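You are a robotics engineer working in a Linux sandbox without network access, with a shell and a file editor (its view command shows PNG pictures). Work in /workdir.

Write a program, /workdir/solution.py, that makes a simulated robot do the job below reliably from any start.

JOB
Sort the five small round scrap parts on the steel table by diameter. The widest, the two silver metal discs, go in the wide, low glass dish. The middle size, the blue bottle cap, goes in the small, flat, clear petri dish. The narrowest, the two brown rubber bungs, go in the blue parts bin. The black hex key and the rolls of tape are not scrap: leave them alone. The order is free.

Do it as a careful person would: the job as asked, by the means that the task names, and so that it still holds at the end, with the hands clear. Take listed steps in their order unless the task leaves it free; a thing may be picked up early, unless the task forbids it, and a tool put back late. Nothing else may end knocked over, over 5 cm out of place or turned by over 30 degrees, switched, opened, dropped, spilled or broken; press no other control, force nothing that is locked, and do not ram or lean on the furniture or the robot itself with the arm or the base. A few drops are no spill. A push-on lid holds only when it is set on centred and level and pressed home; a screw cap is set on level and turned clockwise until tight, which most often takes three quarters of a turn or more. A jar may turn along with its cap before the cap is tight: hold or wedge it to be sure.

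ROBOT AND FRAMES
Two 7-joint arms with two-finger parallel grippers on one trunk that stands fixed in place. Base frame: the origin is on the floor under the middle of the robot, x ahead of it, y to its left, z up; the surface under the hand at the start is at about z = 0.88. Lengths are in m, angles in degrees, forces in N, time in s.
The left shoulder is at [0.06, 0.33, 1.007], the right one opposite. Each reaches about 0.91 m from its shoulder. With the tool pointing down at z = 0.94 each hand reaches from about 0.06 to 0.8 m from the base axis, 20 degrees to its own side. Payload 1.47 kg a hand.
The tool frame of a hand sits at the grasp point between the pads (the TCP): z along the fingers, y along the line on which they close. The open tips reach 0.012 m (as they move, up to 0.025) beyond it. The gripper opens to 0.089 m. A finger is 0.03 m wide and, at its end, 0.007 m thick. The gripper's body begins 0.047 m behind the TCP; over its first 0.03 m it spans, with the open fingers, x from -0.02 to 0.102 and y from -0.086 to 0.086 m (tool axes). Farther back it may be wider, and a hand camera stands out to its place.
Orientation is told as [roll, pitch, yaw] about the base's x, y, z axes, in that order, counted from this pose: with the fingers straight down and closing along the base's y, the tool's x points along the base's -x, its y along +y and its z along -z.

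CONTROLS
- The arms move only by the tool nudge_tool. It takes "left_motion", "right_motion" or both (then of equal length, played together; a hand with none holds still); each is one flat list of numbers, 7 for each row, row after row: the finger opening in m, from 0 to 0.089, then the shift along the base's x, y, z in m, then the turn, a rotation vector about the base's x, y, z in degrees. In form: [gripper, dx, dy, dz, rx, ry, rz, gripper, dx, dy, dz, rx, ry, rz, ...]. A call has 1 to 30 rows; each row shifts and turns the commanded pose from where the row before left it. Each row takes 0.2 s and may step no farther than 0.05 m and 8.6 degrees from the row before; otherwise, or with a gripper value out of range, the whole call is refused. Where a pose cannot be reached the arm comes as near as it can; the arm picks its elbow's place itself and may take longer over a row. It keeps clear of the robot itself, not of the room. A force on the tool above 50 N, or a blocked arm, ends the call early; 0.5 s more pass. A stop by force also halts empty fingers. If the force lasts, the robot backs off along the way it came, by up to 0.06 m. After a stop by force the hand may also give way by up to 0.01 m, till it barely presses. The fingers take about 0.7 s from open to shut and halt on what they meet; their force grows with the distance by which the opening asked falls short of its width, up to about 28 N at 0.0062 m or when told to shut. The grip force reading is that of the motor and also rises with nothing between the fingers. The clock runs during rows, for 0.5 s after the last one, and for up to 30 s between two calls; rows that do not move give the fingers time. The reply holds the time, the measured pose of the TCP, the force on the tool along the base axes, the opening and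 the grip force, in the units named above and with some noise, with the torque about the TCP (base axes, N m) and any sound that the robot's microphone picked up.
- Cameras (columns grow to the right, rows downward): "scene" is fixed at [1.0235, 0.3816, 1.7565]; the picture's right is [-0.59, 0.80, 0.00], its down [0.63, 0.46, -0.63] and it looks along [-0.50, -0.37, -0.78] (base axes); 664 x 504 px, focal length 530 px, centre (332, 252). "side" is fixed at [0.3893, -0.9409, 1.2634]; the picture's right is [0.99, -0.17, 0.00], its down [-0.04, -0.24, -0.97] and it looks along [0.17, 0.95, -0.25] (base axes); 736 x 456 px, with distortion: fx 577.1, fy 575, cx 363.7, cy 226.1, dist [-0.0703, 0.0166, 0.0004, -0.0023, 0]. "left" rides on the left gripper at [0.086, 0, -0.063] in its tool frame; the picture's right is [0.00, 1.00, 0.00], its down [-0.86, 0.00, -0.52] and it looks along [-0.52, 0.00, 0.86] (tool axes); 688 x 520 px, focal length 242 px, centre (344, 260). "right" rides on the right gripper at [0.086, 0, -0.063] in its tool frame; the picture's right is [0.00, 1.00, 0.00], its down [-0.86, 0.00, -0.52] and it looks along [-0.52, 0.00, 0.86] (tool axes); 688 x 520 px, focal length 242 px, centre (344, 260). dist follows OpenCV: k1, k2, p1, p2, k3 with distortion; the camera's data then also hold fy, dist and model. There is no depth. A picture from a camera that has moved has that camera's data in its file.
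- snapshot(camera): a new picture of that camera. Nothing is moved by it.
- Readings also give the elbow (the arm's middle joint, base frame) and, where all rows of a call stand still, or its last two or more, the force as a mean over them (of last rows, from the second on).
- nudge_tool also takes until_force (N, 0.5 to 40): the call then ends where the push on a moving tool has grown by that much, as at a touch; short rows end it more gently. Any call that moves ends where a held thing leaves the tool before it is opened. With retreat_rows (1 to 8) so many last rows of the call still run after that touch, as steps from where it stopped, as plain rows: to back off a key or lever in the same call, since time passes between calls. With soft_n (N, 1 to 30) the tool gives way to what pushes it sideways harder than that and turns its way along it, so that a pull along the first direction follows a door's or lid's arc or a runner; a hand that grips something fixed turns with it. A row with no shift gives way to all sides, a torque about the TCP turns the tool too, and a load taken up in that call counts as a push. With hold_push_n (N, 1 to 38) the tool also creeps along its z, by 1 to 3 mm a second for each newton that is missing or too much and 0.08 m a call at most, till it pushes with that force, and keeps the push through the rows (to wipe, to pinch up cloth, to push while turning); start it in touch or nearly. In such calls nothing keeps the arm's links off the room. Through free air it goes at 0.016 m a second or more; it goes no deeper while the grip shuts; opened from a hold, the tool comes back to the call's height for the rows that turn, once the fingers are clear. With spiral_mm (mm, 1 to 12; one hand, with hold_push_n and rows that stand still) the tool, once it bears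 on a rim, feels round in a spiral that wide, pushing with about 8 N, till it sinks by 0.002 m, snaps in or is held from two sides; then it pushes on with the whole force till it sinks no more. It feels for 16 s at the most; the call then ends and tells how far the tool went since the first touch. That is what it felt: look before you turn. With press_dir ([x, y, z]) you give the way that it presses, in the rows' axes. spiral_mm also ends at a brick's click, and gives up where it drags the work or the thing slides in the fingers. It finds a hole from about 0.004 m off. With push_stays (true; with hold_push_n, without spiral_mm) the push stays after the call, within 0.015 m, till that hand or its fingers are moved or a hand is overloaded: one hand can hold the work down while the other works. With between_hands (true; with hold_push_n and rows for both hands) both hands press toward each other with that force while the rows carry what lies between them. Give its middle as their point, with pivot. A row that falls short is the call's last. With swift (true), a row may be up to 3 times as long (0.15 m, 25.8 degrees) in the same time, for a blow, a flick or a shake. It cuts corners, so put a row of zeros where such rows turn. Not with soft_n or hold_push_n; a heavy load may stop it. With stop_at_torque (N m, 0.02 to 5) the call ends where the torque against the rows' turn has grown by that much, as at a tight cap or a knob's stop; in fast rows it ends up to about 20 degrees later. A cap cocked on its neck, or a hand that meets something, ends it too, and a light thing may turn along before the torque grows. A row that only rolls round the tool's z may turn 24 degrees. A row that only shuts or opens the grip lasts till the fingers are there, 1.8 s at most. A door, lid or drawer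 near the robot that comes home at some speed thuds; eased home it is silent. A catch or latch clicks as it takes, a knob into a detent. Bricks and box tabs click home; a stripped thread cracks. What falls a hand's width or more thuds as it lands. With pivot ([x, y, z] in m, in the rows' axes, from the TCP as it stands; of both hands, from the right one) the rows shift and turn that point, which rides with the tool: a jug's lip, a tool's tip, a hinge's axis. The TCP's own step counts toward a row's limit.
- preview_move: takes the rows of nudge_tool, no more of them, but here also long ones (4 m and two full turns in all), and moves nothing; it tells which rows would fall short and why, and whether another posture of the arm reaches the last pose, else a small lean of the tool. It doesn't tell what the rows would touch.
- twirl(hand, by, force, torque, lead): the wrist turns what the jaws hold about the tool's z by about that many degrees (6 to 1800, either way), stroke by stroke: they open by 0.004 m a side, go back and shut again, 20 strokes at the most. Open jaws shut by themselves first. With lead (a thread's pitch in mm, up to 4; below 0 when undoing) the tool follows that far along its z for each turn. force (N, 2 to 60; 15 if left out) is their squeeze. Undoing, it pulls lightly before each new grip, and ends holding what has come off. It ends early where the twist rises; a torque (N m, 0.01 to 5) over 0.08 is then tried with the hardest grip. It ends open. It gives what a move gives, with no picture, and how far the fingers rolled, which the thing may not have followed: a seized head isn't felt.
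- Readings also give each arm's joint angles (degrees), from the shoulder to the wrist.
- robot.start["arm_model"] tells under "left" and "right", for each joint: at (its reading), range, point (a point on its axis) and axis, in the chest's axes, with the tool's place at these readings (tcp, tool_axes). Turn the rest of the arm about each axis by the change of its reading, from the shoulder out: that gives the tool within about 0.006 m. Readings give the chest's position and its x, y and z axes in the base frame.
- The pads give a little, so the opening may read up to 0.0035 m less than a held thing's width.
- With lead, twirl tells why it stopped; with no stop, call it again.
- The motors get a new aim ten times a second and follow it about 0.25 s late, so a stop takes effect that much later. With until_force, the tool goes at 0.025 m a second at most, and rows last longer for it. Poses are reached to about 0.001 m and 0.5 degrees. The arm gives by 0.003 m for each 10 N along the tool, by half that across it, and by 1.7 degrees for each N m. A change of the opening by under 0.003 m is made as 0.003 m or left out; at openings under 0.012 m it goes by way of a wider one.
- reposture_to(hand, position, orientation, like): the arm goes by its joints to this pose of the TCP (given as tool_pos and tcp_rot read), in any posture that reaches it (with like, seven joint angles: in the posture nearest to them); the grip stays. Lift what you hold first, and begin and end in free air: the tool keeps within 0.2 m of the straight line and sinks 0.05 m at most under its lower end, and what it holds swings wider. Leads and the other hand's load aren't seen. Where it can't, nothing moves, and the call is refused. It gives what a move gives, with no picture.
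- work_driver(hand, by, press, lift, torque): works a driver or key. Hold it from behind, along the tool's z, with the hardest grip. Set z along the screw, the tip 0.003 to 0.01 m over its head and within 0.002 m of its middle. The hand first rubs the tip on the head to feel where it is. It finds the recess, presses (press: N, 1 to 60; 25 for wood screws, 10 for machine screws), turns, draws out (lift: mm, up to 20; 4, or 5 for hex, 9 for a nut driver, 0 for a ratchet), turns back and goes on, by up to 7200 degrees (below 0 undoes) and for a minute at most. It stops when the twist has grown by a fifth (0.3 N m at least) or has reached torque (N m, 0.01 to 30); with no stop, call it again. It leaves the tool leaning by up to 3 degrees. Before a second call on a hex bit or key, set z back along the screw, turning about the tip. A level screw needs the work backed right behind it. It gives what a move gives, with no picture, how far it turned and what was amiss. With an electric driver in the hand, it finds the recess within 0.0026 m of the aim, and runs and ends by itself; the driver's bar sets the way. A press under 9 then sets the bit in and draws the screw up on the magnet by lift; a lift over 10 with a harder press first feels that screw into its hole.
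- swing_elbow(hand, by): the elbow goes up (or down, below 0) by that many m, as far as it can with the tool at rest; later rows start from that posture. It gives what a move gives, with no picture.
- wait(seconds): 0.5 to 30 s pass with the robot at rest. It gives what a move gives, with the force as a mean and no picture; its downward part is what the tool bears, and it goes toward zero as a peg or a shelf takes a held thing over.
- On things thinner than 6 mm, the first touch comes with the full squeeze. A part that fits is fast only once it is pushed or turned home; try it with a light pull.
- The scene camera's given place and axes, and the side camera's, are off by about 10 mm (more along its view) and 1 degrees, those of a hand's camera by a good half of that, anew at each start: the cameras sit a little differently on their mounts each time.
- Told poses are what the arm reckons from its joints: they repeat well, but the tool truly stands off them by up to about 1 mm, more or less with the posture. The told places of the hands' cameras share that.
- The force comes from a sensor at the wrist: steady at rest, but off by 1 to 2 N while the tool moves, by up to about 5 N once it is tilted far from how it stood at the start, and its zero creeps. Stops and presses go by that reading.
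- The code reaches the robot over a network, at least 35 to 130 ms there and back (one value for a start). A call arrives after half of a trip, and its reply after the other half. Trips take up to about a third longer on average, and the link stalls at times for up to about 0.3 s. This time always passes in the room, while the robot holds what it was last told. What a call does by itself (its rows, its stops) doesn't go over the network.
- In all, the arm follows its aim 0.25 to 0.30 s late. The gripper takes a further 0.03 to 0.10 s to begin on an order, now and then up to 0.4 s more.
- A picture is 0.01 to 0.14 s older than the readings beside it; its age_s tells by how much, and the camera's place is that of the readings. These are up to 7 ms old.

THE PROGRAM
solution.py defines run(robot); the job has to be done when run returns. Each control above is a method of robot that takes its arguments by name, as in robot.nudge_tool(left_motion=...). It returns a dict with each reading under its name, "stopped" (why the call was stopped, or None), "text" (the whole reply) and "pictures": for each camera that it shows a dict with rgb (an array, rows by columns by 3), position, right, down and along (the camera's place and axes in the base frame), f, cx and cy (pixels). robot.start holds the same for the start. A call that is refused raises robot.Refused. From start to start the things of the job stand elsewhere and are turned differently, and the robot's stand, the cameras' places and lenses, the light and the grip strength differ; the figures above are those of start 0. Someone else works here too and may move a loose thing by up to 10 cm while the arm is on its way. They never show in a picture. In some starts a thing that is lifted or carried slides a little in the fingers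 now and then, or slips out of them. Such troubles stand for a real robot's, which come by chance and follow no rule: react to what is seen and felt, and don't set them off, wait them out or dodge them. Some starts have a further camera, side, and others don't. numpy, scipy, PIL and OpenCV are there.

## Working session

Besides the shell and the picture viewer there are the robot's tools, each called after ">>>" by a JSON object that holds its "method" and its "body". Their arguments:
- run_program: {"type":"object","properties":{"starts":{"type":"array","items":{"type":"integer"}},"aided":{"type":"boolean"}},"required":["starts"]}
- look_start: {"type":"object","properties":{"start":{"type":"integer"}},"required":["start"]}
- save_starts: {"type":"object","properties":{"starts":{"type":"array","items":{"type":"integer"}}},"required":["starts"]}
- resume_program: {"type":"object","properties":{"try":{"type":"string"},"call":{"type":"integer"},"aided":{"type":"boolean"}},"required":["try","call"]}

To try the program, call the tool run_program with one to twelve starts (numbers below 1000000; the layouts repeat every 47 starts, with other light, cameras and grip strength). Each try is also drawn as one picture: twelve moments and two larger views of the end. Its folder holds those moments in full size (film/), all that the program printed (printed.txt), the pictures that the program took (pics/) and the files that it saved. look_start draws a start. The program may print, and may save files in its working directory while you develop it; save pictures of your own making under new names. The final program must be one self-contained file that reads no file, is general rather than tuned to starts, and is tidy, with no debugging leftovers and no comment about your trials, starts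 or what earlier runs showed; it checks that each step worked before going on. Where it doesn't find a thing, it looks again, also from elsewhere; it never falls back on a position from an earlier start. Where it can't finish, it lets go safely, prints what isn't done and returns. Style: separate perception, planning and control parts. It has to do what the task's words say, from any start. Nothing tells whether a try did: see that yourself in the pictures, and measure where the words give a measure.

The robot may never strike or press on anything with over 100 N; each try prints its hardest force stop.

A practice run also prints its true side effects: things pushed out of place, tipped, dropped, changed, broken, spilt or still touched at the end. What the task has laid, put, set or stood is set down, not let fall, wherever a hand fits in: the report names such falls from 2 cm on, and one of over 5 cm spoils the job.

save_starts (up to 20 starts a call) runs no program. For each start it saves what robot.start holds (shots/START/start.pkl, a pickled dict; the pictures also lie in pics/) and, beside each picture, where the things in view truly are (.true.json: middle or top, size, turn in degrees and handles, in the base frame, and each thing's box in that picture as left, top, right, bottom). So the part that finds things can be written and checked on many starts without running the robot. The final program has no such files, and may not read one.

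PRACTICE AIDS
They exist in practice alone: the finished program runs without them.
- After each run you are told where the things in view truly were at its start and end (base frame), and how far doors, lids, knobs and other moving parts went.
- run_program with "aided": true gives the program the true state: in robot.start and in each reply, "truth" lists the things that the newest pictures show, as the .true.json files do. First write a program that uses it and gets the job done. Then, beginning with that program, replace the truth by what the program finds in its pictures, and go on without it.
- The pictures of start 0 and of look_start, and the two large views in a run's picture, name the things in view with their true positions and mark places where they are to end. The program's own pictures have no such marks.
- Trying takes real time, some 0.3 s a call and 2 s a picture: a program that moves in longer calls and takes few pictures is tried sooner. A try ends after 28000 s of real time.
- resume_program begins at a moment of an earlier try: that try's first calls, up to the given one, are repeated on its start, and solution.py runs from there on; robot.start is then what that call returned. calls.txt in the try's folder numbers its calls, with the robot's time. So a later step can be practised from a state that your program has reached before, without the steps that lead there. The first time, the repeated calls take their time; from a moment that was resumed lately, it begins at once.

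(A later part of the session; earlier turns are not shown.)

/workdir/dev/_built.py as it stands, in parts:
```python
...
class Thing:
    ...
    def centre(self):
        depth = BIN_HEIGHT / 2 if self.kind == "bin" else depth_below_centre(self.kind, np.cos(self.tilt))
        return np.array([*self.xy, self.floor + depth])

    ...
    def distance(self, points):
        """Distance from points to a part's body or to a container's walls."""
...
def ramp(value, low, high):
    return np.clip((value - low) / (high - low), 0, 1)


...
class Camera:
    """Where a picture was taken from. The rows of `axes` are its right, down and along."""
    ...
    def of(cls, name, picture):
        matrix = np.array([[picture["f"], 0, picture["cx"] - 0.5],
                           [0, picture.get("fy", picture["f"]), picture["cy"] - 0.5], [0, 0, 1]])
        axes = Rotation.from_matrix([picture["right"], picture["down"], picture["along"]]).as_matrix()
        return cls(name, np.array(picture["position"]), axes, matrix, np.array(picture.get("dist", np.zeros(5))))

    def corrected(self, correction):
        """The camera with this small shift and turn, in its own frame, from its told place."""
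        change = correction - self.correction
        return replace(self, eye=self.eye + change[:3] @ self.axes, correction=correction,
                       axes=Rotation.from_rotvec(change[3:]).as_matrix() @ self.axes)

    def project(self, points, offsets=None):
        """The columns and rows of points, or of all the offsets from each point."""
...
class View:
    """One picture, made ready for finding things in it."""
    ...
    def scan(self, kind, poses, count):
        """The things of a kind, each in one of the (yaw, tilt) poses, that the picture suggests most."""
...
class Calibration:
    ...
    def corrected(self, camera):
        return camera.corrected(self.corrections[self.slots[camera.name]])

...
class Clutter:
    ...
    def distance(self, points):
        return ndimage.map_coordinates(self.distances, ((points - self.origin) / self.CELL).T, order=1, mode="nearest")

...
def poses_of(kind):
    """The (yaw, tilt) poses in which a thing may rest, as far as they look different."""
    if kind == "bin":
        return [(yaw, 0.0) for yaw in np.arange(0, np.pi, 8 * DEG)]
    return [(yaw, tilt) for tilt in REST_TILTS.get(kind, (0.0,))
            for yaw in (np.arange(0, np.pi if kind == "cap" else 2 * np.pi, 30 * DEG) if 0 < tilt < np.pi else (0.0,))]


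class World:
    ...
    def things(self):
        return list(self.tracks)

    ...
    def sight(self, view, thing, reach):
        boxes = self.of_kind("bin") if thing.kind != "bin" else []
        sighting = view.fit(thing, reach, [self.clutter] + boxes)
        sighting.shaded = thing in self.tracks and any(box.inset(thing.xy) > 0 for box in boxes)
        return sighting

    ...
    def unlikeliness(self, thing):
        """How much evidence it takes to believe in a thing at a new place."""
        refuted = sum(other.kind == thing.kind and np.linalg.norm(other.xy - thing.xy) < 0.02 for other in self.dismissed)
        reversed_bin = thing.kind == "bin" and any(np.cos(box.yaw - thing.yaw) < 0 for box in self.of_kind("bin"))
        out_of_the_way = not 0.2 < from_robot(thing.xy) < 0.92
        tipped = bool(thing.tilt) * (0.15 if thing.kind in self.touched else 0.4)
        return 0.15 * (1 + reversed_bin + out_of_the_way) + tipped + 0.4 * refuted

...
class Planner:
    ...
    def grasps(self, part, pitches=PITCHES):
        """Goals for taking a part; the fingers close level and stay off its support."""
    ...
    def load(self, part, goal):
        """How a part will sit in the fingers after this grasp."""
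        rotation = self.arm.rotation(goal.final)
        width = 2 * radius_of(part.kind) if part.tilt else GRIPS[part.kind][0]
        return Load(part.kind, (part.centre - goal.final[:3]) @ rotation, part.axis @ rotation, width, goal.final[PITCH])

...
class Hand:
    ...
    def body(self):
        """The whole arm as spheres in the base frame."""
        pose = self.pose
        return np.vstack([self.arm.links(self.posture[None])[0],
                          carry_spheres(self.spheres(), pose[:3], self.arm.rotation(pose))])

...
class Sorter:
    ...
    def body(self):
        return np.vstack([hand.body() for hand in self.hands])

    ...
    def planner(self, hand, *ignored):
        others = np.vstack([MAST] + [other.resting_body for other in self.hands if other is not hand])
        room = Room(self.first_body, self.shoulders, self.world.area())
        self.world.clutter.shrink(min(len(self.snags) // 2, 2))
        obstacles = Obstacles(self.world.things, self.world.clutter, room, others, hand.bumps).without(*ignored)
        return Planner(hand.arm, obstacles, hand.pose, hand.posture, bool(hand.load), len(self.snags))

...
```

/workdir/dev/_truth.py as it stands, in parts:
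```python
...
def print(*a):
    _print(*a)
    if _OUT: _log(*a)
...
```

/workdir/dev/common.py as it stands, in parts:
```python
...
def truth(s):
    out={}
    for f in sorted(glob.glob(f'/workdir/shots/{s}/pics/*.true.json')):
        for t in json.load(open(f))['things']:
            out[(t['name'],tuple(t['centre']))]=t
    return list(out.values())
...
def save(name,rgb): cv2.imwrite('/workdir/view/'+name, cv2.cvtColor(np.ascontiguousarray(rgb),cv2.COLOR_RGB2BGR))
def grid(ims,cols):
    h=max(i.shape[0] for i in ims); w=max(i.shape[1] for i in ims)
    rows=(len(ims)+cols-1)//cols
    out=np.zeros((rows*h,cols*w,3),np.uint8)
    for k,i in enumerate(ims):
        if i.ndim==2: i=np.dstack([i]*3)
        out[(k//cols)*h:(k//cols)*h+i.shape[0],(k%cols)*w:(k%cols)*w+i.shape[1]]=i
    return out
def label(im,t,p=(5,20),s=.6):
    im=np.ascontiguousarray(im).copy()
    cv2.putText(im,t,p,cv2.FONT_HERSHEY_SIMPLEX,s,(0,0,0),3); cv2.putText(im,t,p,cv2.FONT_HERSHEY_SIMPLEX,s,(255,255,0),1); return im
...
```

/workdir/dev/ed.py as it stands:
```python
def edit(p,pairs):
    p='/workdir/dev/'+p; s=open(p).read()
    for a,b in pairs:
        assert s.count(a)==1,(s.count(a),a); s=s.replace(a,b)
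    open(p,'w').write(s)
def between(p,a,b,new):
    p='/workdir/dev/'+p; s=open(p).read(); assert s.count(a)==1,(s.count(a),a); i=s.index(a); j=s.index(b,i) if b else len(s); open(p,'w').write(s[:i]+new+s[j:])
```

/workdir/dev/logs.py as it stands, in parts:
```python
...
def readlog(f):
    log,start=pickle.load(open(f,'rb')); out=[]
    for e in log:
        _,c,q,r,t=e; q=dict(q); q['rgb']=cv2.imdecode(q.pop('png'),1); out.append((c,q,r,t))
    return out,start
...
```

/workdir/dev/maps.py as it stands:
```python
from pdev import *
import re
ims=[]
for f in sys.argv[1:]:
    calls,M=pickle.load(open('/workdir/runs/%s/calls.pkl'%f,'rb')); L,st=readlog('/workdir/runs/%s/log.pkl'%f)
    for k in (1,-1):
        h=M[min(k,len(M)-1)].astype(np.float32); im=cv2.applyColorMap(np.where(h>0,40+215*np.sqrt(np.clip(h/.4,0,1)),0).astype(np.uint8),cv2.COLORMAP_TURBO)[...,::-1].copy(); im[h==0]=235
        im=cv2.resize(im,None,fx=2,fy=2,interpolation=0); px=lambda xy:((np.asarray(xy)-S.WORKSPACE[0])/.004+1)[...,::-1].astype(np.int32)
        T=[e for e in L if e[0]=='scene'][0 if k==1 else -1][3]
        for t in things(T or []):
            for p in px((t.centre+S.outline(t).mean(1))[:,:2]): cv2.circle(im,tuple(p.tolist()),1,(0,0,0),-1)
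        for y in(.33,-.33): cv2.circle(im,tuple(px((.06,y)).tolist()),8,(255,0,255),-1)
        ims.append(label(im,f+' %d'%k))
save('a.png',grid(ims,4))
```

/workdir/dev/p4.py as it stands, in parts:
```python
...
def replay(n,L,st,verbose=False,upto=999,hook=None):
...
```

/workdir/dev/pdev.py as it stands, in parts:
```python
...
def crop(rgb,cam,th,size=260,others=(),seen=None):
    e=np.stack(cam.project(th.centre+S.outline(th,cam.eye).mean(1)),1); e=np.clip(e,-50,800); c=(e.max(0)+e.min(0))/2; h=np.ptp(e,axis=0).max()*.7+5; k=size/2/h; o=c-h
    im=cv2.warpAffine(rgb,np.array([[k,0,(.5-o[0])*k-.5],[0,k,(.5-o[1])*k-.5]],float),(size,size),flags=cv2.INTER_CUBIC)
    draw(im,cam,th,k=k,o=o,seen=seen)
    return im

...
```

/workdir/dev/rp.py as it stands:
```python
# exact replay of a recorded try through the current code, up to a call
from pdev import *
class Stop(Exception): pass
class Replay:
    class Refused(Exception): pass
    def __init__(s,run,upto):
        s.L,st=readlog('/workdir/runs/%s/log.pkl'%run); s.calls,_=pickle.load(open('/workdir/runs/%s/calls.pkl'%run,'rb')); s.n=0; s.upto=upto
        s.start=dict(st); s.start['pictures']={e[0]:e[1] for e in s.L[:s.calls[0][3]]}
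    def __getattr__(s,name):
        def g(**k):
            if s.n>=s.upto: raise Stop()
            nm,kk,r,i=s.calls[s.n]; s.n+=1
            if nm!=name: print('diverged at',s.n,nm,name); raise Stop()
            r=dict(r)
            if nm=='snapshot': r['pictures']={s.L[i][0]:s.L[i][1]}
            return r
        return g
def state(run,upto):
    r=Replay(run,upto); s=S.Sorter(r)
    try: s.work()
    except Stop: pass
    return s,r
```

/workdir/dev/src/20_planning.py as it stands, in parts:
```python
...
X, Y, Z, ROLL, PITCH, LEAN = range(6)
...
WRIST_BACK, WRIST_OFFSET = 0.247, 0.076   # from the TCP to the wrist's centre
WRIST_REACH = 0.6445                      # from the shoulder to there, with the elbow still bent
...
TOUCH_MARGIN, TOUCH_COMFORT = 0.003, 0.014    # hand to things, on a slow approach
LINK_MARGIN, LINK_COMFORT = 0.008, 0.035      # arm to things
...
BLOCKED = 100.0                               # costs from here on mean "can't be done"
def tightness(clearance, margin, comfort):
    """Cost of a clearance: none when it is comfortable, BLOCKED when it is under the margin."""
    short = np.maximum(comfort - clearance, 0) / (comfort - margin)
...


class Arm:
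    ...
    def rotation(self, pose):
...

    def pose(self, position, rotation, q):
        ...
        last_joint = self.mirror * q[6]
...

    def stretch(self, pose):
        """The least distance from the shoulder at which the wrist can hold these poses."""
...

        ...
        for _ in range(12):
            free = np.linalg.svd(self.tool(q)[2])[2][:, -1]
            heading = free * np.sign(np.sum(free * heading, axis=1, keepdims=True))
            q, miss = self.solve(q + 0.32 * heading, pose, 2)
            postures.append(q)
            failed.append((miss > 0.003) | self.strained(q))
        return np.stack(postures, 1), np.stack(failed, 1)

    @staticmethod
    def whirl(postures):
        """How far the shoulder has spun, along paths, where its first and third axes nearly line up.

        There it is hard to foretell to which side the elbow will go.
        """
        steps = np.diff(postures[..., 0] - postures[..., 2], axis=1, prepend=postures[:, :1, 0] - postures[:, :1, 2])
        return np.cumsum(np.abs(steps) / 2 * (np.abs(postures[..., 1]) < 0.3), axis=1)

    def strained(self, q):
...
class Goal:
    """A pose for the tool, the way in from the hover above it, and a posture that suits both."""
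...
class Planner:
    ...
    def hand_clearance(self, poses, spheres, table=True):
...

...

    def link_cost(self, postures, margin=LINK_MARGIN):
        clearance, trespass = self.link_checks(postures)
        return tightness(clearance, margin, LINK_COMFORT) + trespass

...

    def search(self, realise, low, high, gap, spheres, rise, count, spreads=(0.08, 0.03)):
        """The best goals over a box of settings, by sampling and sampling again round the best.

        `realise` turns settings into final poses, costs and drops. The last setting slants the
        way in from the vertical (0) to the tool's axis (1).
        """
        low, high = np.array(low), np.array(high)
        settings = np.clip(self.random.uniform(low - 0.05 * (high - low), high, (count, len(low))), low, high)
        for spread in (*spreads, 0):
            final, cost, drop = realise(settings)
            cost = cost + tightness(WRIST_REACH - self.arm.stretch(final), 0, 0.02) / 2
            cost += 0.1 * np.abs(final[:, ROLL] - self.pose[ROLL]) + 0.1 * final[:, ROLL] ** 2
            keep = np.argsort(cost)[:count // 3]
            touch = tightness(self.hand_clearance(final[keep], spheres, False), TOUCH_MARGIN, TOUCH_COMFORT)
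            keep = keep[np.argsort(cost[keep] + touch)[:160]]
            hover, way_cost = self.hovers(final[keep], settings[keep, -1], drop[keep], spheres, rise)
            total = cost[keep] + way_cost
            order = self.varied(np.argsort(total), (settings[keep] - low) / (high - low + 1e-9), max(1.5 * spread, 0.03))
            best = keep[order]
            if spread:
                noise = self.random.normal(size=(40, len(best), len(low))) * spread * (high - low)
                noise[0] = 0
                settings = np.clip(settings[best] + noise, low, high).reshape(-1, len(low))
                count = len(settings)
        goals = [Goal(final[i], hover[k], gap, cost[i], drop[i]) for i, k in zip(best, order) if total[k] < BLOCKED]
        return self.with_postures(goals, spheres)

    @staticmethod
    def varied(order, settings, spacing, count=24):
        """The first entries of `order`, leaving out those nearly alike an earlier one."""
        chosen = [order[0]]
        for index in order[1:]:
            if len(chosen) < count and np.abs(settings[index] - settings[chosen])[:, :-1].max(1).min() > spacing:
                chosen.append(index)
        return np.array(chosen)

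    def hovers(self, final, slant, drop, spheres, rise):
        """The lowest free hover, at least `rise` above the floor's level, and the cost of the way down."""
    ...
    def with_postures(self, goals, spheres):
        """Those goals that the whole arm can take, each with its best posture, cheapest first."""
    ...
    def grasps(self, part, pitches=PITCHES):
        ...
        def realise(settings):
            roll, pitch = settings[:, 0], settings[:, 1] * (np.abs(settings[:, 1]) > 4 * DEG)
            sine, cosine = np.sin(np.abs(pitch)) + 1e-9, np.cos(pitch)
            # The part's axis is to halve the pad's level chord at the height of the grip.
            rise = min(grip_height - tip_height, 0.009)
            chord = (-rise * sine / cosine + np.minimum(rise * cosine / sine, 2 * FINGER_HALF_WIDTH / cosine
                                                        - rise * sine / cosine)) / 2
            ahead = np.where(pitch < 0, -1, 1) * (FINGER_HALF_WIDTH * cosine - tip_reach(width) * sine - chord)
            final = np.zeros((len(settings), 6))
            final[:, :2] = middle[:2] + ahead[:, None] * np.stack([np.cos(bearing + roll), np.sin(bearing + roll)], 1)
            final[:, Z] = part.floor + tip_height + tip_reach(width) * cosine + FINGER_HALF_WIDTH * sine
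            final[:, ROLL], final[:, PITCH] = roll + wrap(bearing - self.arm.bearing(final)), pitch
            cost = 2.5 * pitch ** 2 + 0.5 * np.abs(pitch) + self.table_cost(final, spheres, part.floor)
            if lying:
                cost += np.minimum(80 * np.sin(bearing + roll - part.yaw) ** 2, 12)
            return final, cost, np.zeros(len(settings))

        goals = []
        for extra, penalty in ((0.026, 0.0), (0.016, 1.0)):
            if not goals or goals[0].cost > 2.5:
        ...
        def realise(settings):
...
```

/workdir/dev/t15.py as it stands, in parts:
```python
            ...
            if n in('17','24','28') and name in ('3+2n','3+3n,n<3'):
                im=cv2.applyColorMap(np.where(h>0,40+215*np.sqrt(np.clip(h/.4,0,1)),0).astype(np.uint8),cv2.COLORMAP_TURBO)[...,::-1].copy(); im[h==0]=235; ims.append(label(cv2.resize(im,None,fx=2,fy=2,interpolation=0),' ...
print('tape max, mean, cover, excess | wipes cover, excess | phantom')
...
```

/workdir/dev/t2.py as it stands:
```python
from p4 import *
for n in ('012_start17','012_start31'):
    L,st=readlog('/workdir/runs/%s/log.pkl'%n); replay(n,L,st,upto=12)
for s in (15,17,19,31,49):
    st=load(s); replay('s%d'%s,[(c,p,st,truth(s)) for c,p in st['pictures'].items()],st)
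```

```bash
cd /workdir/dev; python maps.py 014_start13 014_start10 && cat > t3.py <<'E'
from rp import *
s,r=state('014_start13',61)
import time
d=[t for t in s.world.things if t.kind=='disc' and t.xy[0]>0.7][0]
print(d)
for sh in (0,1,2):
    s.snags=[None]*(2*sh)
    for h in s.hands:
        g=s.planner(h,d).grasps(d)
        print(sh,h.side,[(round(x.cost,1),np.degrees(x.final[3:]).round(),np.degrees(x.posture).round()) for x in g[:2]])
H=s.world.clutter.heights; c=s.world.clutter.cells
m=H>0.15
print(c[m].min(0),c[m].max(0),H.max())
T=[e for e in r.L if e[0]=='scene'][0][3]
for t in T:
    if 'wipes' in str(t) or 'spray' in str(t): print(t)
E
python t3.py
```

```text
Trouble: the fingers closed to 0 mm on the disc.
Thing(kind='disc', xy=array([0.74 , 0.334]), yaw=np.float64(0.0), tilt=0.0, floor=0.88)
0 left []
0 right []
1 left []
1 right []
2 left [(np.float64(1.8), array([29.,  0.,  0.]), array([ 14.,  58., -46.,  35.,  38.,  96.,  19.])), (np.float64(1.8), array([29., -0.,  0.]), array([ 14.,  58., -46.,  35.,  38.,  96.,  18.]))]
2 right []
[0.44  0.336] [0.608 0.528] 0.364
{'name': 'lab wipes box', 'centre': [0.51, 0.433, 1.051], 'size': [0.173, 0.12, 0.343], 'yaw': -56.0, 'tilt': 0, 'foot_top_z': [0.88, 1.223]}
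```

View /workdir/view/a.png

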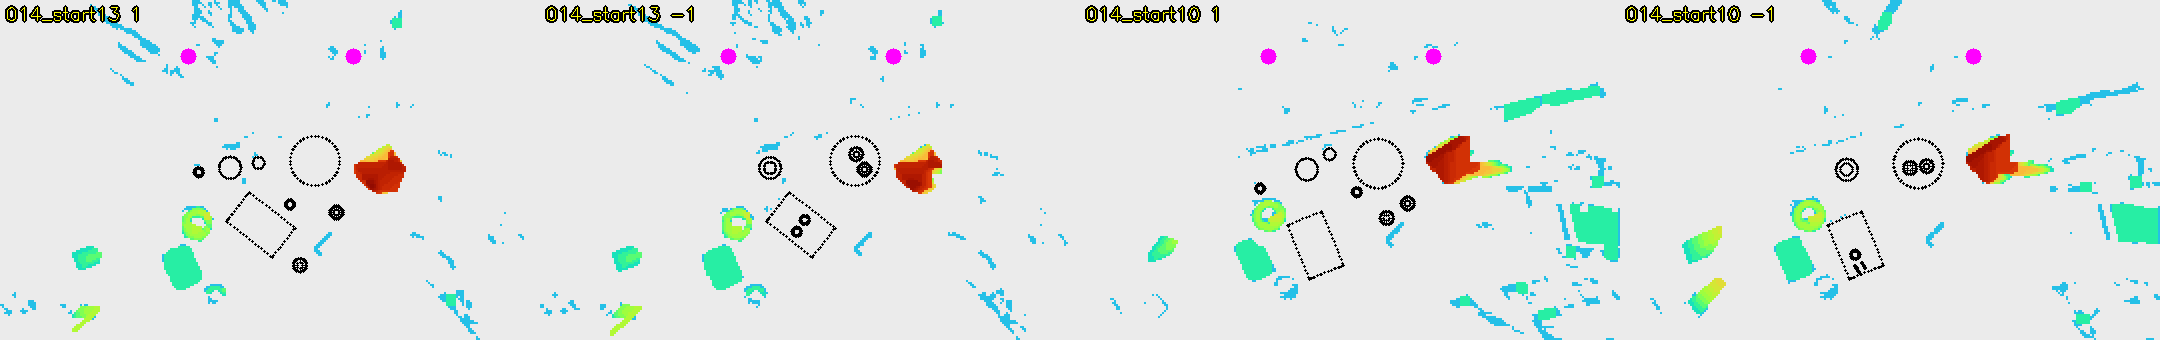

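```bash
cd /workdir/dev; cp -r src src_bak4; cat ed.py; cat build.py; cat fk.sh; cat > t4.py <<'E'
from rp import *
import pickle
s,r=state('014_start13',61)
w=s.world
pickle.dump((w.things,w.clutter.heights,w.visited),open('/tmp/st13.pkl','wb'))
E
python t4.py; sed -n 1,80p fake.py
```

```text
def edit(p,pairs):
    p='/workdir/dev/'+p; s=open(p).read()
    for a,b in pairs:
        assert s.count(a)==1,(s.count(a),a); s=s.replace(a,b)
    open(p,'w').write(s)
def between(p,a,b,new):
    p='/workdir/dev/'+p; s=open(p).read(); assert s.count(a)==1,(s.count(a),a); i=s.index(a); j=s.index(b,i) if b else len(s); open(p,'w').write(s[:i]+new+s[j:])
import sys,glob
def text(mode):
    rd=lambda f:open('/workdir/dev/'+f).read()
    if mode=='truth': return rd('src/00_base.py')+rd('stub.py')+rd('src/20_planning.py')+rd('src/30_control.py')+rd('rec.py')
    s=''.join(open(f).read() for f in sorted(glob.glob('/workdir/dev/src/*.py')))
    return s+rd('rec.py') if mode=='rec' else s
if __name__=='__main__': open('/workdir/solution.py','w').write(text(sys.argv[1]))
export OMP_NUM_THREADS=1 OPENBLAS_NUM_THREADS=1; cd /workdir/dev
(python fake.py q $(seq 0 2 34) > /tmp/f0 2>&1 & sleep 3; python fake.py q $(seq 1 2 33) > /tmp/f1 2>&1; wait); cat /tmp/f0 /tmp/f1 | sort -n
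Trouble: the fingers closed to 0 mm on the disc.
# kinematic stand-in for the robot, for logic tests with the true state
from common import *; import build,sys,copy,time,io,contextlib
G={}; exec(compile(build.text('truth'),'/workdir/dev/_truth.py','exec'),G); open('/workdir/dev/_truth.py','w').write(build.text('truth'))
S=type('S',(),G); Rot=G['Rotation']
class Fake:
    fake=True
    class Refused(Exception): pass
    def __init__(s,n):
        s.start=load(n); s.T=copy.deepcopy(truth(n)); s.start['truth']=s.T; s.A={h:G['Arm'](s.start,h) for h in G['SIDES']}
        s.q={h:np.radians(s.start[h+'_joint angles']) for h in s.A}; s.gap={h:.089 for h in s.A}; s.held={h:None for h in s.A}; s.t=0; s.cl=G['TrueClutter'](s.T); s.worst=1; s.post=1; s.rack=1; s.bottle=1
        s.b0=copy.deepcopy([t for t in s.T if t['name']=='parts bin'][0])
    def reply(s):
        r=dict(stopped=None,text='',time=s.t)
        for h,A in s.A.items():
            p,R,_=A.tool(s.q[h][None]); r[h+'_tool_pos']=p[0].round(4).tolist(); r[h+'_tcp_rot']=Rot.from_matrix(R[0]*[-1,1,-1]).as_euler('xyz',degrees=True); r[h+'_joint angles']=np.degrees(s.q[h]); r[h+'_finger_gap']=s.gap[h]; r[h+'_wrist_force']=0
        return r
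    def snapshot(s,camera): return dict(pictures={camera:dict(rgb=np.zeros((2,2,3),np.uint8))},truth=s.T)
    def carry(s,h):
        if s.held[h]:
            t,c,y=s.held[h]; p,R,_=s.A[h].tool(s.q[h][None]); t['centre']=(p[0]+R[0]@c).tolist(); t['foot_top_z'][0]=t['centre'][2]-t['size'][2]/2
            if t['name']=='parts bin':
                v=R[0]@y; t['yaw']=np.degrees(np.arctan2(v[1],v[0]))
                for u,cc in s.inbin: u['centre']=(p[0]+R[0]@cc).tolist()
    def reposture_to(s,hand,position,orientation,like): s.q[hand]=np.radians(like); s.t+=1.5; s.carry(hand); return s.reply()
    def nudge_tool(s,left_motion=None,right_motion=None,**k):
        h='left' if left_motion else 'right'; A=s.A[h]; rows=np.reshape(left_motion or right_motion,(-1,7)); p,R,_=A.tool(s.q[h][None]); p,R=p[0],R[0]
        assert len(rows)<=30 and np.linalg.norm(rows[:,1:4],axis=1).max()<=.05 and np.linalg.norm(rows[:,4:],axis=1).max()<=8.6
        for r in rows:
            p=p+r[1:4]; R=Rot.from_rotvec(r[4:],degrees=True).as_matrix()@R; s.t+=.2
            s.q[h]=A.solve(s.q[h][None],A.pose(p,R,s.q[h])[None],5)[0][0]; s.carry(h)
            sp=np.vstack([A.links(s.q[h][None])[0],G['carry_spheres'](G['hand_spheres'](s.gap[h]),p,R)]); s.worst=min(s.worst,(s.cl.distance(sp[:,:3])-sp[:,3]).min()); P=(sp[:,:2]-s.cl.o)@s.cl.R; bd=G['box_distance']; s.post=min(s.post,(bd(P,(.16,-.62),(.02,.02))-sp[:,3]).min()); s.rack=min(s.rack,(bd(P,(-.29,-.9),(.47,.3))-sp[:,3])[sp[:,2]>1.2].min(initial=1)); s.bottle=min(s.bottle,(bd(np.c_[np.linalg.norm(P-[.58,-.32],axis=1),sp[:,2]-.88],(0,0),(.05,.32))-sp[:,3]).min())
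        g=rows[-1,0]
        if g==0 and not s.held[h] and s.gap[h]>0:
            s.gap[h]=0
            for t in s.T:
                kd=G['KIND'].get(t['name'])
                if kd in G['HOME'] and np.linalg.norm(p-t['centre'])<.045 or kd=='bin' and p[2]>.97 and np.linalg.norm(p-t['centre'])<.17:
                    s.held[h]=(t,(t['centre']-p)@R,G['rotation_z'](np.radians(t['yaw']))[:,0]@R); s.gap[h]=G['GRIPS'][kd][0] if kd!='bin' else .003
                    if kd=='bin': s.inbin=[(u,(u['centre']-p)@R) for u in s.T if u.get('in') and u['name']=='rubber bung']
                    break
        elif g>0:
            if s.held[h]:
                t=s.held[h][0]; t['in']=True; s.falls.append(round((t['foot_top_z'][0]-.883)*1000)); t['foot_top_z'][0]=.88; t['centre'][2]=.88+t['size'][2]/2
            s.held[h]=None; s.gap[h]=g
        s.t+=.5
        if sys.argv[1]=='v': print('      post %.3f rack %.3f clut %.3f'%(s.post,s.rack,s.worst)); s.post=s.rack=s.worst=1
        return s.reply()
for n in map(int,sys.argv[2:]):
    f=Fake(n); f.falls=[]; t0=time.time(); buf=io.StringIO()
    if sys.argv[1]=='v': G['run'](f)
    else:
        with contextlib.redirect_stdout(buf): G['run'](f)
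        L=buf.getvalue().split('\n'); open('/tmp/fake%d.txt'%n,'w').write(buf.getvalue())
        b=[t for t in f.T if t['name']=='parts bin'][0]
        print(n,'cpu %.0f t %.0f clut %.3f post %.3f rack %.3f bottle %.3f'%(time.time()-t0,f.t,f.worst,f.post,f.rack,f.bottle),'falls',f.falls,'bin %.3f'%np.linalg.norm(np.subtract(b['centre'],f.b0['centre'])),*['%s %d'%(k[:2],sum(l.startswith(k) for l in L)) for k in('swing','slide_bin','hand_over')],*list(dict.fromkeys(l for l in L if l.startswith(('Trouble','Not','Trace')))),flush=True)
```

```bash
cd /workdir/dev; python - <<'E'
from ed import *
edit('src/20_planning.py',[
("""    def link_cost(self, postures, margin=LINK_MARGIN):""",
'''    def forearm_cost(self, poses):
        """Cost of tall clutter standing in the straight way from the wrist toward the shoulder."""
        wrists = poses[:, :3] - WRIST_BACK * self.arm.rotation(poses)[..., 2]
        distances = [self.obstacles.clutter.distance(wrists + share * (self.arm.shoulder - wrists))
                     for share in (0.0, 0.12, 0.24, 0.36)]
        return np.sum(ramp(np.array(distances), 0.07, 0.0), axis=0)

    def link_cost(self, postures, margin=LINK_MARGIN):'''),
("""            return final, cost, np.zeros(len(settings))

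        goals = []
        for extra, penalty in ((0.026, 0.0), (0.016, 1.0)):""",
"""            return final, cost + wariness * self.forearm_cost(final), np.zeros(len(settings))

        goals = []
        for extra, penalty, wariness in ((0.026, 0.0, 0.0), (0.016, 1.0, 0.0), (0.022, 0.0, 2.0)):"""),
])
E
cat pdev.py | head -30; cat > t3.py <<'E'
from rp import *
s,r=state('014_start13',61)
import time
d=[t for t in s.world.things if t.kind=='disc' and t.xy[0]>0.7][0]
for xy in [(0.74,0.334),(0.70,0.36),(0.72,0.40),(0.78,0.38),(0.68,0.33),(0.66,0.3),(0.8,0.45)]:
  d.xy=np.array(xy)
  for sh in (0,2):
    s.snags=[None]*(2*sh)
    for h in s.hands[:1]:
        g=s.planner(h,d).grasps(d)
        print(xy,sh,h.side,[(round(float(x.cost),1),x.gap,np.degrees(x.final[3:]).round(),np.degrees(x.posture).round()) for x in g[:1]])
E
python t3.py
```

```text
from logs import *; import mk,sys,time
S=mk.module(); np.set_printoptions(precision=3,suppress=True,linewidth=170)
def things(T,all=False):
    out=[]
    for t in T:
        if t['name'] in KIND and t['foot_top_z'][0]<.89:
            k=KIND[t['name']]; x=S.Thing(k,np.array(t['centre'][:2]),np.radians(t['yaw']) if k=='bin' else 0.,floor=.884 if t['foot_top_z'][0]>.882 else .88)
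            if t['tilt']>20 and k in S.HOME: x.tilt=min(S.REST_TILTS[k],key=lambda a:abs(a-np.radians(t['tilt']))); x.yaw=np.radians(t['yaw'])
            out.append(x)
    return out
class R0:
    def __init__(s,st): s.start=st
def body(st,r,T=()):
    B=[]
    for side in S.SIDES:
        h=S.Hand(R0(st),dict(r),side); B.append(h.body())
    for t in T or ():
        if t['name'] in KIND and t['foot_top_z'][0]>.89: B.append(np.array([[*t['centre'],t['size'][0]/2+.002]]))
    return np.vstack(B)
def white(rgb):
    p=rgb.reshape(-1,3)[::7].astype(float); m=p.mean(1); p=p[(m>60)&(p.max(1)<245)]
    return np.median(p/p.mean(1,keepdims=True),axis=0)
def draw(im,cam,th,col=(0,255,0),k=1,o=(0,0),seen=None):
    e=(np.stack(cam.project(th.centre+S.outline(th,cam.eye).mean(1)),1)+.5-o)*k-.5
    for i,p in enumerate(e):
        if np.abs(p).max()<1e4: cv2.circle(im,tuple((p*16).astype(int).tolist()),16,col if seen is None or seen[i] else (255,0,0),-1,cv2.LINE_AA,4)
def crop(rgb,cam,th,size=260,others=(),seen=None):
    e=np.stack(cam.project(th.centre+S.outline(th,cam.eye).mean(1)),1); e=np.clip(e,-50,800); c=(e.max(0)+e.min(0))/2; h=np.ptp(e,axis=0).max()*.7+5; k=size/2/h; o=c-h
    im=cv2.warpAffine(rgb,np.array([[k,0,(.5-o[0])*k-.5],[0,k,(.5-o[1])*k-.5]],float),(size,size),flags=cv2.INTER_CUBIC)
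    draw(im,cam,th,k=k,o=o,seen=seen)
Trouble: the fingers closed to 0 mm on the disc.
(0.74, 0.334) 0 left [(1.0, 0.046, array([82., 26.,  0.]), array([ 26.,  50., -34.,  51.,  -1.,  82.,  85.]))]
(0.74, 0.334) 2 left [(1.8, 0.05, array([29.,  0.,  0.]), array([ 14.,  58., -46.,  35.,  38.,  96.,  19.]))]
(0.7, 0.36) 0 left [(1.4, 0.046, array([89., 31.,  0.]), array([ 30.,  43., -35.,  63.,  -8.,  81.,  95.]))]
(0.7, 0.36) 2 left [(1.0, 0.046, array([86., 20.,  0.]), array([ 36.,  47., -56.,  66.,  19.,  80.,  77.]))]
(0.72, 0.4) 0 left [(2.0, 0.046, array([79., 41.,  0.]), array([ 32.,  45., -41.,  69., -14.,  72.,  90.]))]
(0.72, 0.4) 2 left [(1.4, 0.046, array([89., 31.,  0.]), array([ 22.,  50., -36.,  51.,  -4.,  85.,  92.]))]
(0.78, 0.38) 0 left [(1.7, 0.046, array([74., 38.,  0.]), array([ 26.,  59., -41.,  42.,  -4.,  80.,  82.]))]
(0.78, 0.38) 2 left [(1.8, 0.05, array([46., 11.,  0.]), array([ 14.,  60., -51.,  35.,  36.,  87.,  38.]))]
(0.68, 0.33) 0 left [(1.1, 0.046, array([94., 20.,  0.]), array([ 41.,  45., -56.,  68.,  16.,  82.,  87.]))]
(0.68, 0.33) 2 left [(0.9, 0.046, array([-63., -13.,   0.]), array([ 31.,  48., -52.,  57.,  23.,  92., -74.]))]
(0.66, 0.3) 0 left [(1.2, 0.046, array([59., 16.,  0.]), array([ 65.,  63., -95.,  89.,  55.,  81.,  30.]))]
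(0.66, 0.3) 2 left [(1.7, 0.05, array([30.,  0.,  0.]), array([ 50.,  54., -82.,  77.,  53.,  92.,   3.]))]
(0.8, 0.45) 0 left [(3.9, 0.046, array([67., 47.,  0.]), array([ 32.,  69., -71.,  49.,  19.,  71.,  70.]))]
(0.8, 0.45) 2 left [(2.9, 0.046, array([61., 40.,  0.]), array([ 25.,  53., -43.,  58.,  -5.,  63.,  72.]))]
```

```bash
cd /workdir/dev; python - <<'E'
from ed import *
edit('src/20_planning.py',[
("""            return final, cost + wariness * self.forearm_cost(final), np.zeros(len(settings))

        goals = []
        for extra, penalty, wariness in ((0.026, 0.0, 0.0), (0.016, 1.0, 0.0), (0.022, 0.0, 2.0)):""",
"""            return final, cost, np.zeros(len(settings))

        goals = []
        for extra, penalty in ((0.026, 0.0), (0.016, 1.0)):"""),
('''        """Cost of tall clutter standing in the straight way from the wrist toward the shoulder."""''',
 '''        """A rough cost of tall clutter standing in the straight way from the wrist toward the shoulder."""'''),
("return np.sum(ramp(np.array(distances), 0.07, 0.0), axis=0)","return 2 * np.sum(ramp(np.array(distances), 0.07, 0.0), axis=0)"),
])
between('src/20_planning.py','    def search(self, realise, low','    @staticmethod\n    def varied','''    def search(self, realise, low, high, gap, spheres, rise, count, spreads=(0.08, 0.03)):
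        """The best goals over a box of settings, by sampling and sampling again round the best.

        `realise` turns settings into final poses, costs and drops. The last setting slants the
        way in from the vertical (0) to the tool's axis (1).
        """
        low, high = np.array(low), np.array(high)

        def best_goals(reach_round):
            settings = np.clip(self.random.uniform(low - 0.05 * (high - low), high, (count, len(low))), low, high)
            for spread in (*spreads, 0):
                final, cost, drop = realise(settings)
                cost = cost + tightness(WRIST_REACH - self.arm.stretch(final), 0, 0.02) / 2
                cost += 0.1 * np.abs(final[:, ROLL] - self.pose[ROLL]) + 0.1 * final[:, ROLL] ** 2
                rank = cost + self.forearm_cost(final) if reach_round else cost
                keep = np.argsort(rank)[:len(rank) // 3]
                touch = tightness(self.hand_clearance(final[keep], spheres, False), TOUCH_MARGIN, TOUCH_COMFORT)
                keep = keep[np.argsort(rank[keep] + touch)[:160]]
                hover, way_cost = self.hovers(final[keep], settings[keep, -1], drop[keep], spheres, rise)
                total = rank[keep] + way_cost
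                shares = (settings[keep] - low) / (high - low + 1e-9)
                order = self.varied(np.argsort(total), shares, max(1.5 * spread, 0.03))
                noise = self.random.normal(size=(40, len(order), len(low))) * spread * (high - low)
                noise[0] = 0
                settings = np.clip(settings[keep[order]] + noise, low, high).reshape(-1, len(low))
            return [Goal(final[i], hover[k], gap, cost[i], drop[i])
                    for i, k in zip(keep[order], order) if total[k] < BLOCKED]

        goals = best_goals(reach_round=False)
        if goals and self.forearm_cost(goals[0].final[None])[0] > 0.5:
            goals += best_goals(reach_round=True)
        return self.with_postures(goals, spheres)

''')
E
sed -i 's/^s,r=state.*/s,r=state("014_start13",41)/' t3.py; python t3.py
```

```text
Trouble: the left arm didn't arrive: out of reach.
diverged at 25 reposture_to snapshot
(0.74, 0.334) 0 left [(1.0, 0.05, array([-93., -21.,   0.]), array([ 19.,  54., -32.,  40.,   4.,  90., -93.]))]
(0.74, 0.334) 2 left [(0.8, 0.05, array([-92., -18.,   0.]), array([ 17.,  54., -30.,  39.,   6.,  90., -93.]))]
(0.7, 0.36) 0 left [(1.2, 0.05, array([-78., -29.,   0.]), array([ 22.,  54., -33.,  42.,  -2.,  96., -77.]))]
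(0.7, 0.36) 2 left [(0.9, 0.05, array([-83., -21.,   0.]), array([ 22.,  45., -30.,  54.,   1.,  88., -82.]))]
(0.72, 0.4) 0 left [(2.8, 0.05, array([-94., -35.,   0.]), array([ 26.,  50., -38.,  55.,  -7.,  83., -88.]))]
(0.72, 0.4) 2 left [(2.4, 0.05, array([-94., -28.,   0.]), array([ 22.,  48., -34.,  55.,  -3.,  83., -91.]))]
(0.78, 0.38) 0 left [(2.9, 0.05, array([71., 34.,  0.]), array([ 22.,  56., -38.,  45.,  -2.,  76.,  75.]))]
(0.78, 0.38) 2 left [(2.9, 0.05, array([65., 31.,  0.]), array([ 25.,  50., -37.,  56.,  -2.,  70.,  71.]))]
(0.68, 0.33) 0 left [(1.0, 0.05, array([-76., -24.,   0.]), array([ 26.,  45., -30.,  54.,  -2.,  91., -74.]))]
(0.68, 0.33) 2 left [(0.6, 0.05, array([-64., -17.,   0.]), array([ 20.,  44., -28.,  55.,   4.,  92., -66.]))]
(0.66, 0.3) 0 left [(0.7, 0.05, array([-53., -15.,   0.]), array([ 35.,  48., -51.,  58.,  22.,  95., -64.]))]
(0.66, 0.3) 2 left [(0.5, 0.05, array([-52., -16.,   0.]), array([ 11.,  39.,  -5.,  59.,  -9.,  93., -48.]))]
(0.8, 0.45) 0 left [(6.1, 0.05, array([64., 37.,  0.]), array([ 23.,  66., -66.,  41.,  24.,  75.,  63.]))]
(0.8, 0.45) 2 left [(5.6, 0.05, array([61., 33.,  0.]), array([ 21.,  65., -63.,  41.,  26.,  75.,  59.]))]
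```

```bash
cd /workdir/dev; cat p4.py; cat par.sh; python t2.py
```

```text
# replay: world estimates against the truth
from pcal import *
def compare(w,T):
    TH=things(T); errs=[]; bad=[]
    for t in TH:
        c=[x for x in w.of_kind(t.kind) if np.linalg.norm(x.xy-t.xy)<.025]
        if not c: bad.append('MISS %s%s'%(t.kind,t.xy)); continue
        errs.append(np.linalg.norm(c[0].xy-t.xy)*1e3)
        if t.kind=='bin' and abs(S.wrap(c[0].yaw-t.yaw))>.05: bad.append('YAW %.0f'%np.degrees(S.wrap(c[0].yaw-t.yaw)))
        if c[0].tilt!=t.tilt: bad.append('TILT %s %.0f'%(t.kind,np.degrees(c[0].tilt)))
    for x in w.things:
        if not any(t.kind==x.kind and np.linalg.norm(x.xy-t.xy)<.025 for t in TH): bad.append('FALSE %s%s'%(x.kind,x.xy))
    return errs,bad
def groups(L):
    i=0
    while i<len(L):
        n=len({e[0] for e in L[:4]}) if L[i][0]=='scene' else 1
        yield i,L[i:i+n]; i+=n
def replay(n,L,st,verbose=False,upto=999,hook=None):
    w=None; known={}; close=[]; msgs=[]; first=[]; t0=time.time(); prev=None
    for i,G in groups(L):
        if i>upto: break
        P={e[0]:e[1] for e in G}; r=G[-1][2]; T=list({(t['name'],tuple(np.round(t['centre'],3))):t for e in G for t in e[3]}.values())
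        w=w or S.World(P); held=[KIND[t['name']] for t in T if t['name'] in KIND and t['foot_top_z'][0]>.89]
        w.touched|=set(held)
        if held and prev is not None and not w.held:
            c=[x for x in w.of_kind(held[0]) if not w.at_home(x)]
            if c: w.forget(min(c,key=lambda x:np.linalg.norm(x.xy-prev)))
        if w.held and not held:
            for t in things(T):
                if t.kind==w.held[0] and t.floor>.88 and not any(np.linalg.norm(x.xy-t.xy)<.015 for x in w.of_kind(t.kind)): w.expect(S.Thing(t.kind,t.xy+.002,floor=t.floor))
        for t in things(T):
            if t.kind=='bin' and w.of_kind('bin') and len(G)>1 and i>7 and np.linalg.norm(t.xy-w.of_kind('bin')[0].xy)>.02: b=w.of_kind('bin')[0]; w.expect_moved(b,t.xy-b.xy+.002,S.wrap(t.yaw-b.yaw)+.02)
        conf=w.observe(P,body(st,r,T),held)
        if len(G)>1:
            e,bad=compare(w,T); first.append('%.0f'%max(e,default=0)); msgs+=['%d:%s'%(i,b) for b in bad]
        else:
            c=G[0][0]; h=S.Hand(R0(st),dict(r),c); p=h.pose; aim=p[:3]+h.arm.rotation(p)[:,2]*(p[2]-.89)/max(-h.arm.rotation(p)[2,2],.5)*.6; prev=aim[:2]
            TH=things(T); tg=[t for t in TH if t.kind==S.HOME[held[0]]] if held else [t for t in TH if t.kind in S.HOME]
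            for t in sorted(tg,key=lambda t:np.linalg.norm(t.xy-aim[:2]))[:1]:
                x=[x for x in conf if x.kind==t.kind and np.linalg.norm(x.xy-t.xy)<.025]
                if x: close.append(np.linalg.norm(x[0].xy-t.xy)*1e3)
                else: msgs.append('%d:UNCONF %s'%(i,t.kind))
            msgs+=['%d:%s'%(i,b) for b in compare(w,T)[1] if b.startswith(('YAW','TILT'))]
        if hook: hook(n,i,w,G)
    print(n,'t%.0f'%(time.time()-t0),'overview',*first,'| close',*['%.0f'%c for c in close],'|',*msgs,flush=True)
    return w
if __name__=='__main__':
    for j,(n,L,st) in enumerate(dataset()):
        if j%2==int(sys.argv[1]) and (n[0]=='s')==(sys.argv[2]=='s'): replay(n,L,st)
export OMP_NUM_THREADS=1 OPENBLAS_NUM_THREADS=1 OPENCV_FOR_THREADS_NUM=1
f=$1; shift
(python $f 0 "$@" > /tmp/o0 2>&1 & sleep 2; python $f 1 "$@" > /tmp/o1 2>&1; wait); cat /tmp/o0 /tmp/o1
012_start17 t15 overview 7 4 | close 2 1 2 1 2 | 0:MISS disc[0.721 0.227]
012_start31 t11 overview 4 3 | close 0 2 2 1 1 | 0:MISS bung[ 0.128 -0.686] 4:MISS bung[ 0.128 -0.686]
s15 t7 overview 6 | close | 0:MISS bung[ 0.035 -0.739]
s17 t9 overview 7 | close | 0:MISS disc[0.721 0.227]
s19 t8 overview 8 | close | 0:MISS disc[0.651 0.156]
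s31 t7 overview 4 | close | 0:MISS bung[ 0.128 -0.686]
s49 t8 overview 9 | close | 0:MISS disc[0.686 0.191]
```

```bash
cd /workdir/dev; cat > t5.py <<'E'
from p4 import *
ims=[]
def hook(n,i,w,G):
    if len(G)<2: return
    T=[t for e in G for t in e[3]]; r=G[-1][2]
    b=min([t for t in things(T) if t.kind=='bung'],key=lambda t:t.xy[1])
    for e in G:
        v=S.View(w.calibration.corrected(S.Camera.of(e[0],e[1])),e[1]['rgb'],w.whites[e[0]],body(ST,r,T))
        px=np.array(v.camera.project(b.centre[None])).ravel()
        if not(0<px[0]<e[1]['rgb'].shape[1] and 0<px[1]<e[1]['rgb'].shape[0]): continue
        s=w.sight(v,b,0.015)
        sc=[t for t in v.scan('bung',S.poses_of('bung'),4) if np.linalg.norm(t.xy-b.xy)<.04]
        o=[w.sight(v,t,.008) for t in sc]
        print(n,i,e[0],px,'upright m %.2f share %.2f w %.2f ev %.2f'%(s.match,s.share,s.weight,s.evidence),'| scan',[('tilt %.0f m %.2f ev %.2f'%(np.degrees(x.thing.tilt),x.match,x.evidence)) for x in o],'unl',w.unlikeliness(b))
        ims.append(label(crop(e[1]['rgb'],v.camera,s.thing),'%s %d %s'%(n[-7:],i,e[0])))
for n in ('012_start31','013_start31','013_start78','013_start62'):
    L,ST=readlog('/workdir/runs/%s/log.pkl'%n); replay(n,L,ST,upto=5,hook=hook)
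for s in (15,):
    ST=st=load(s); replay('s%d'%s,[(c,p,st,truth(s)) for c,p in st['pictures'].items()],st,hook=hook)
save('a.png',grid(ims,6))
E
python t5.py
```

```text
012_start31 0 scene [260.401 188.533] upright m 0.00 share 0.00 w 0.00 ev -0.00 | scan ['tilt 99 m 0.00 ev -0.00'] unl 0.15
012_start31 0 side [217.569 346.615] upright m 0.00 share 0.00 w 0.00 ev -0.00 | scan [] unl 0.15
012_start31 4 scene [260.083 188.85 ] upright m 0.91 share 0.51 w 0.44 ev 0.18 | scan ['tilt 99 m 0.95 ev 0.20'] unl 0.15
012_start31 4 right [479.409 404.249] upright m 0.00 share 0.00 w 0.00 ev -0.00 | scan [] unl 0.15
012_start31 4 side [218.103 346.759] upright m 0.92 share 1.00 w 0.98 ev 0.41 | scan [] unl 0.15
012_start31 t10 overview 4 3 | close | 0:MISS bung[ 0.128 -0.686] 4:MISS bung[ 0.128 -0.686]
013_start31 0 scene [260.401 188.533] upright m 0.00 share 0.00 w 0.00 ev -0.00 | scan ['tilt 99 m 0.00 ev -0.00'] unl 0.15
013_start31 0 side [217.569 346.615] upright m 0.00 share 0.00 w 0.00 ev -0.00 | scan [] unl 0.15
013_start31 4 scene [260.053 188.74 ] upright m 0.83 share 0.98 w 1.00 ev 0.33 | scan ['tilt 99 m 0.78 ev 0.28'] unl 0.15
013_start31 4 right [488.118 419.901] upright m 0.00 share 0.00 w 0.00 ev -0.00 | scan [] unl 0.15
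013_start31 4 side [217.983 346.789] upright m 0.93 share 1.00 w 0.98 ev 0.42 | scan ['tilt 0 m 0.93 ev 0.42'] unl 0.15
013_start31 t10 overview 4 4 | close | 0:MISS bung[ 0.128 -0.686] 4:MISS bung[ 0.128 -0.686]
013_start78 0 scene [222.104 196.728] upright m 0.96 share 1.00 w 1.00 ev 0.46 | scan ['tilt 0 m 0.96 ev 0.46'] unl 0.15
013_start78 0 right [114.459  88.436] upright m 1.07 share 1.00 w 1.00 ev 0.57 | scan ['tilt 0 m 1.07 ev 0.57'] unl 0.15
013_start78 0 side [236.171 370.149] upright m 1.09 share 1.00 w 0.87 ev 0.51 | scan ['tilt 0 m 1.09 ev 0.51'] unl 0.15
013_start78 4 scene [220.134 196.433] upright m 0.96 share 1.00 w 1.00 ev 0.46 | scan ['tilt 0 m 0.96 ev 0.46'] unl 0.15
013_start78 4 right [472.362 397.258] upright m 0.00 share 0.00 w 0.00 ev -0.00 | scan [] unl 0.15
013_start78 4 side [234.638 371.979] upright m 1.06 share 1.00 w 0.87 ev 0.49 | scan ['tilt 0 m 1.06 ev 0.49', 'tilt 99 m 0.30 ev -0.18'] unl 0.15
013_start78 t10 overview 8 4 | close |
013_start62 0 scene [333.863 193.745] upright m 0.83 share 1.00 w 0.73 ev 0.24 | scan ['tilt 99 m 0.93 ev 0.31'] unl 0.15
013_start62 0 side [437.763 393.491] upright m 1.26 share 1.00 w 1.00 ev 0.76 | scan ['tilt 0 m 1.26 ev 0.76', 'tilt 99 m 0.40 ev -0.10'] unl 0.15
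013_start62 4 scene [333.845 193.451] upright m 0.83 share 1.00 w 0.73 ev 0.24 | scan ['tilt 99 m 0.93 ev 0.31'] unl 0.15
013_start62 4 right [541.037 498.995] upright m 0.00 share 0.00 w 0.00 ev -0.00 | scan [] unl 0.15
013_start62 4 side [438.193 394.406] upright m 1.25 share 1.00 w 1.00 ev 0.75 | scan ['tilt 0 m 1.25 ev 0.75', 'tilt 99 m 0.40 ev -0.10'] unl 0.15
013_start62 t9 overview 5 4 | close |
s15 0 scene [232.647 172.098] upright m 0.74 share 0.74 w 0.72 ev 0.17 | scan ['tilt 99 m 0.87 ev 0.28'] unl 0.15
s15 0 side [210.349 237.116] upright m 0.52 share 0.56 w 0.37 ev 0.01 | scan ['tilt 99 m 0.70 ev 0.04'] unl 0.15
s15 t7 overview 6 | close | 0:MISS bung[ 0.035 -0.739]
```

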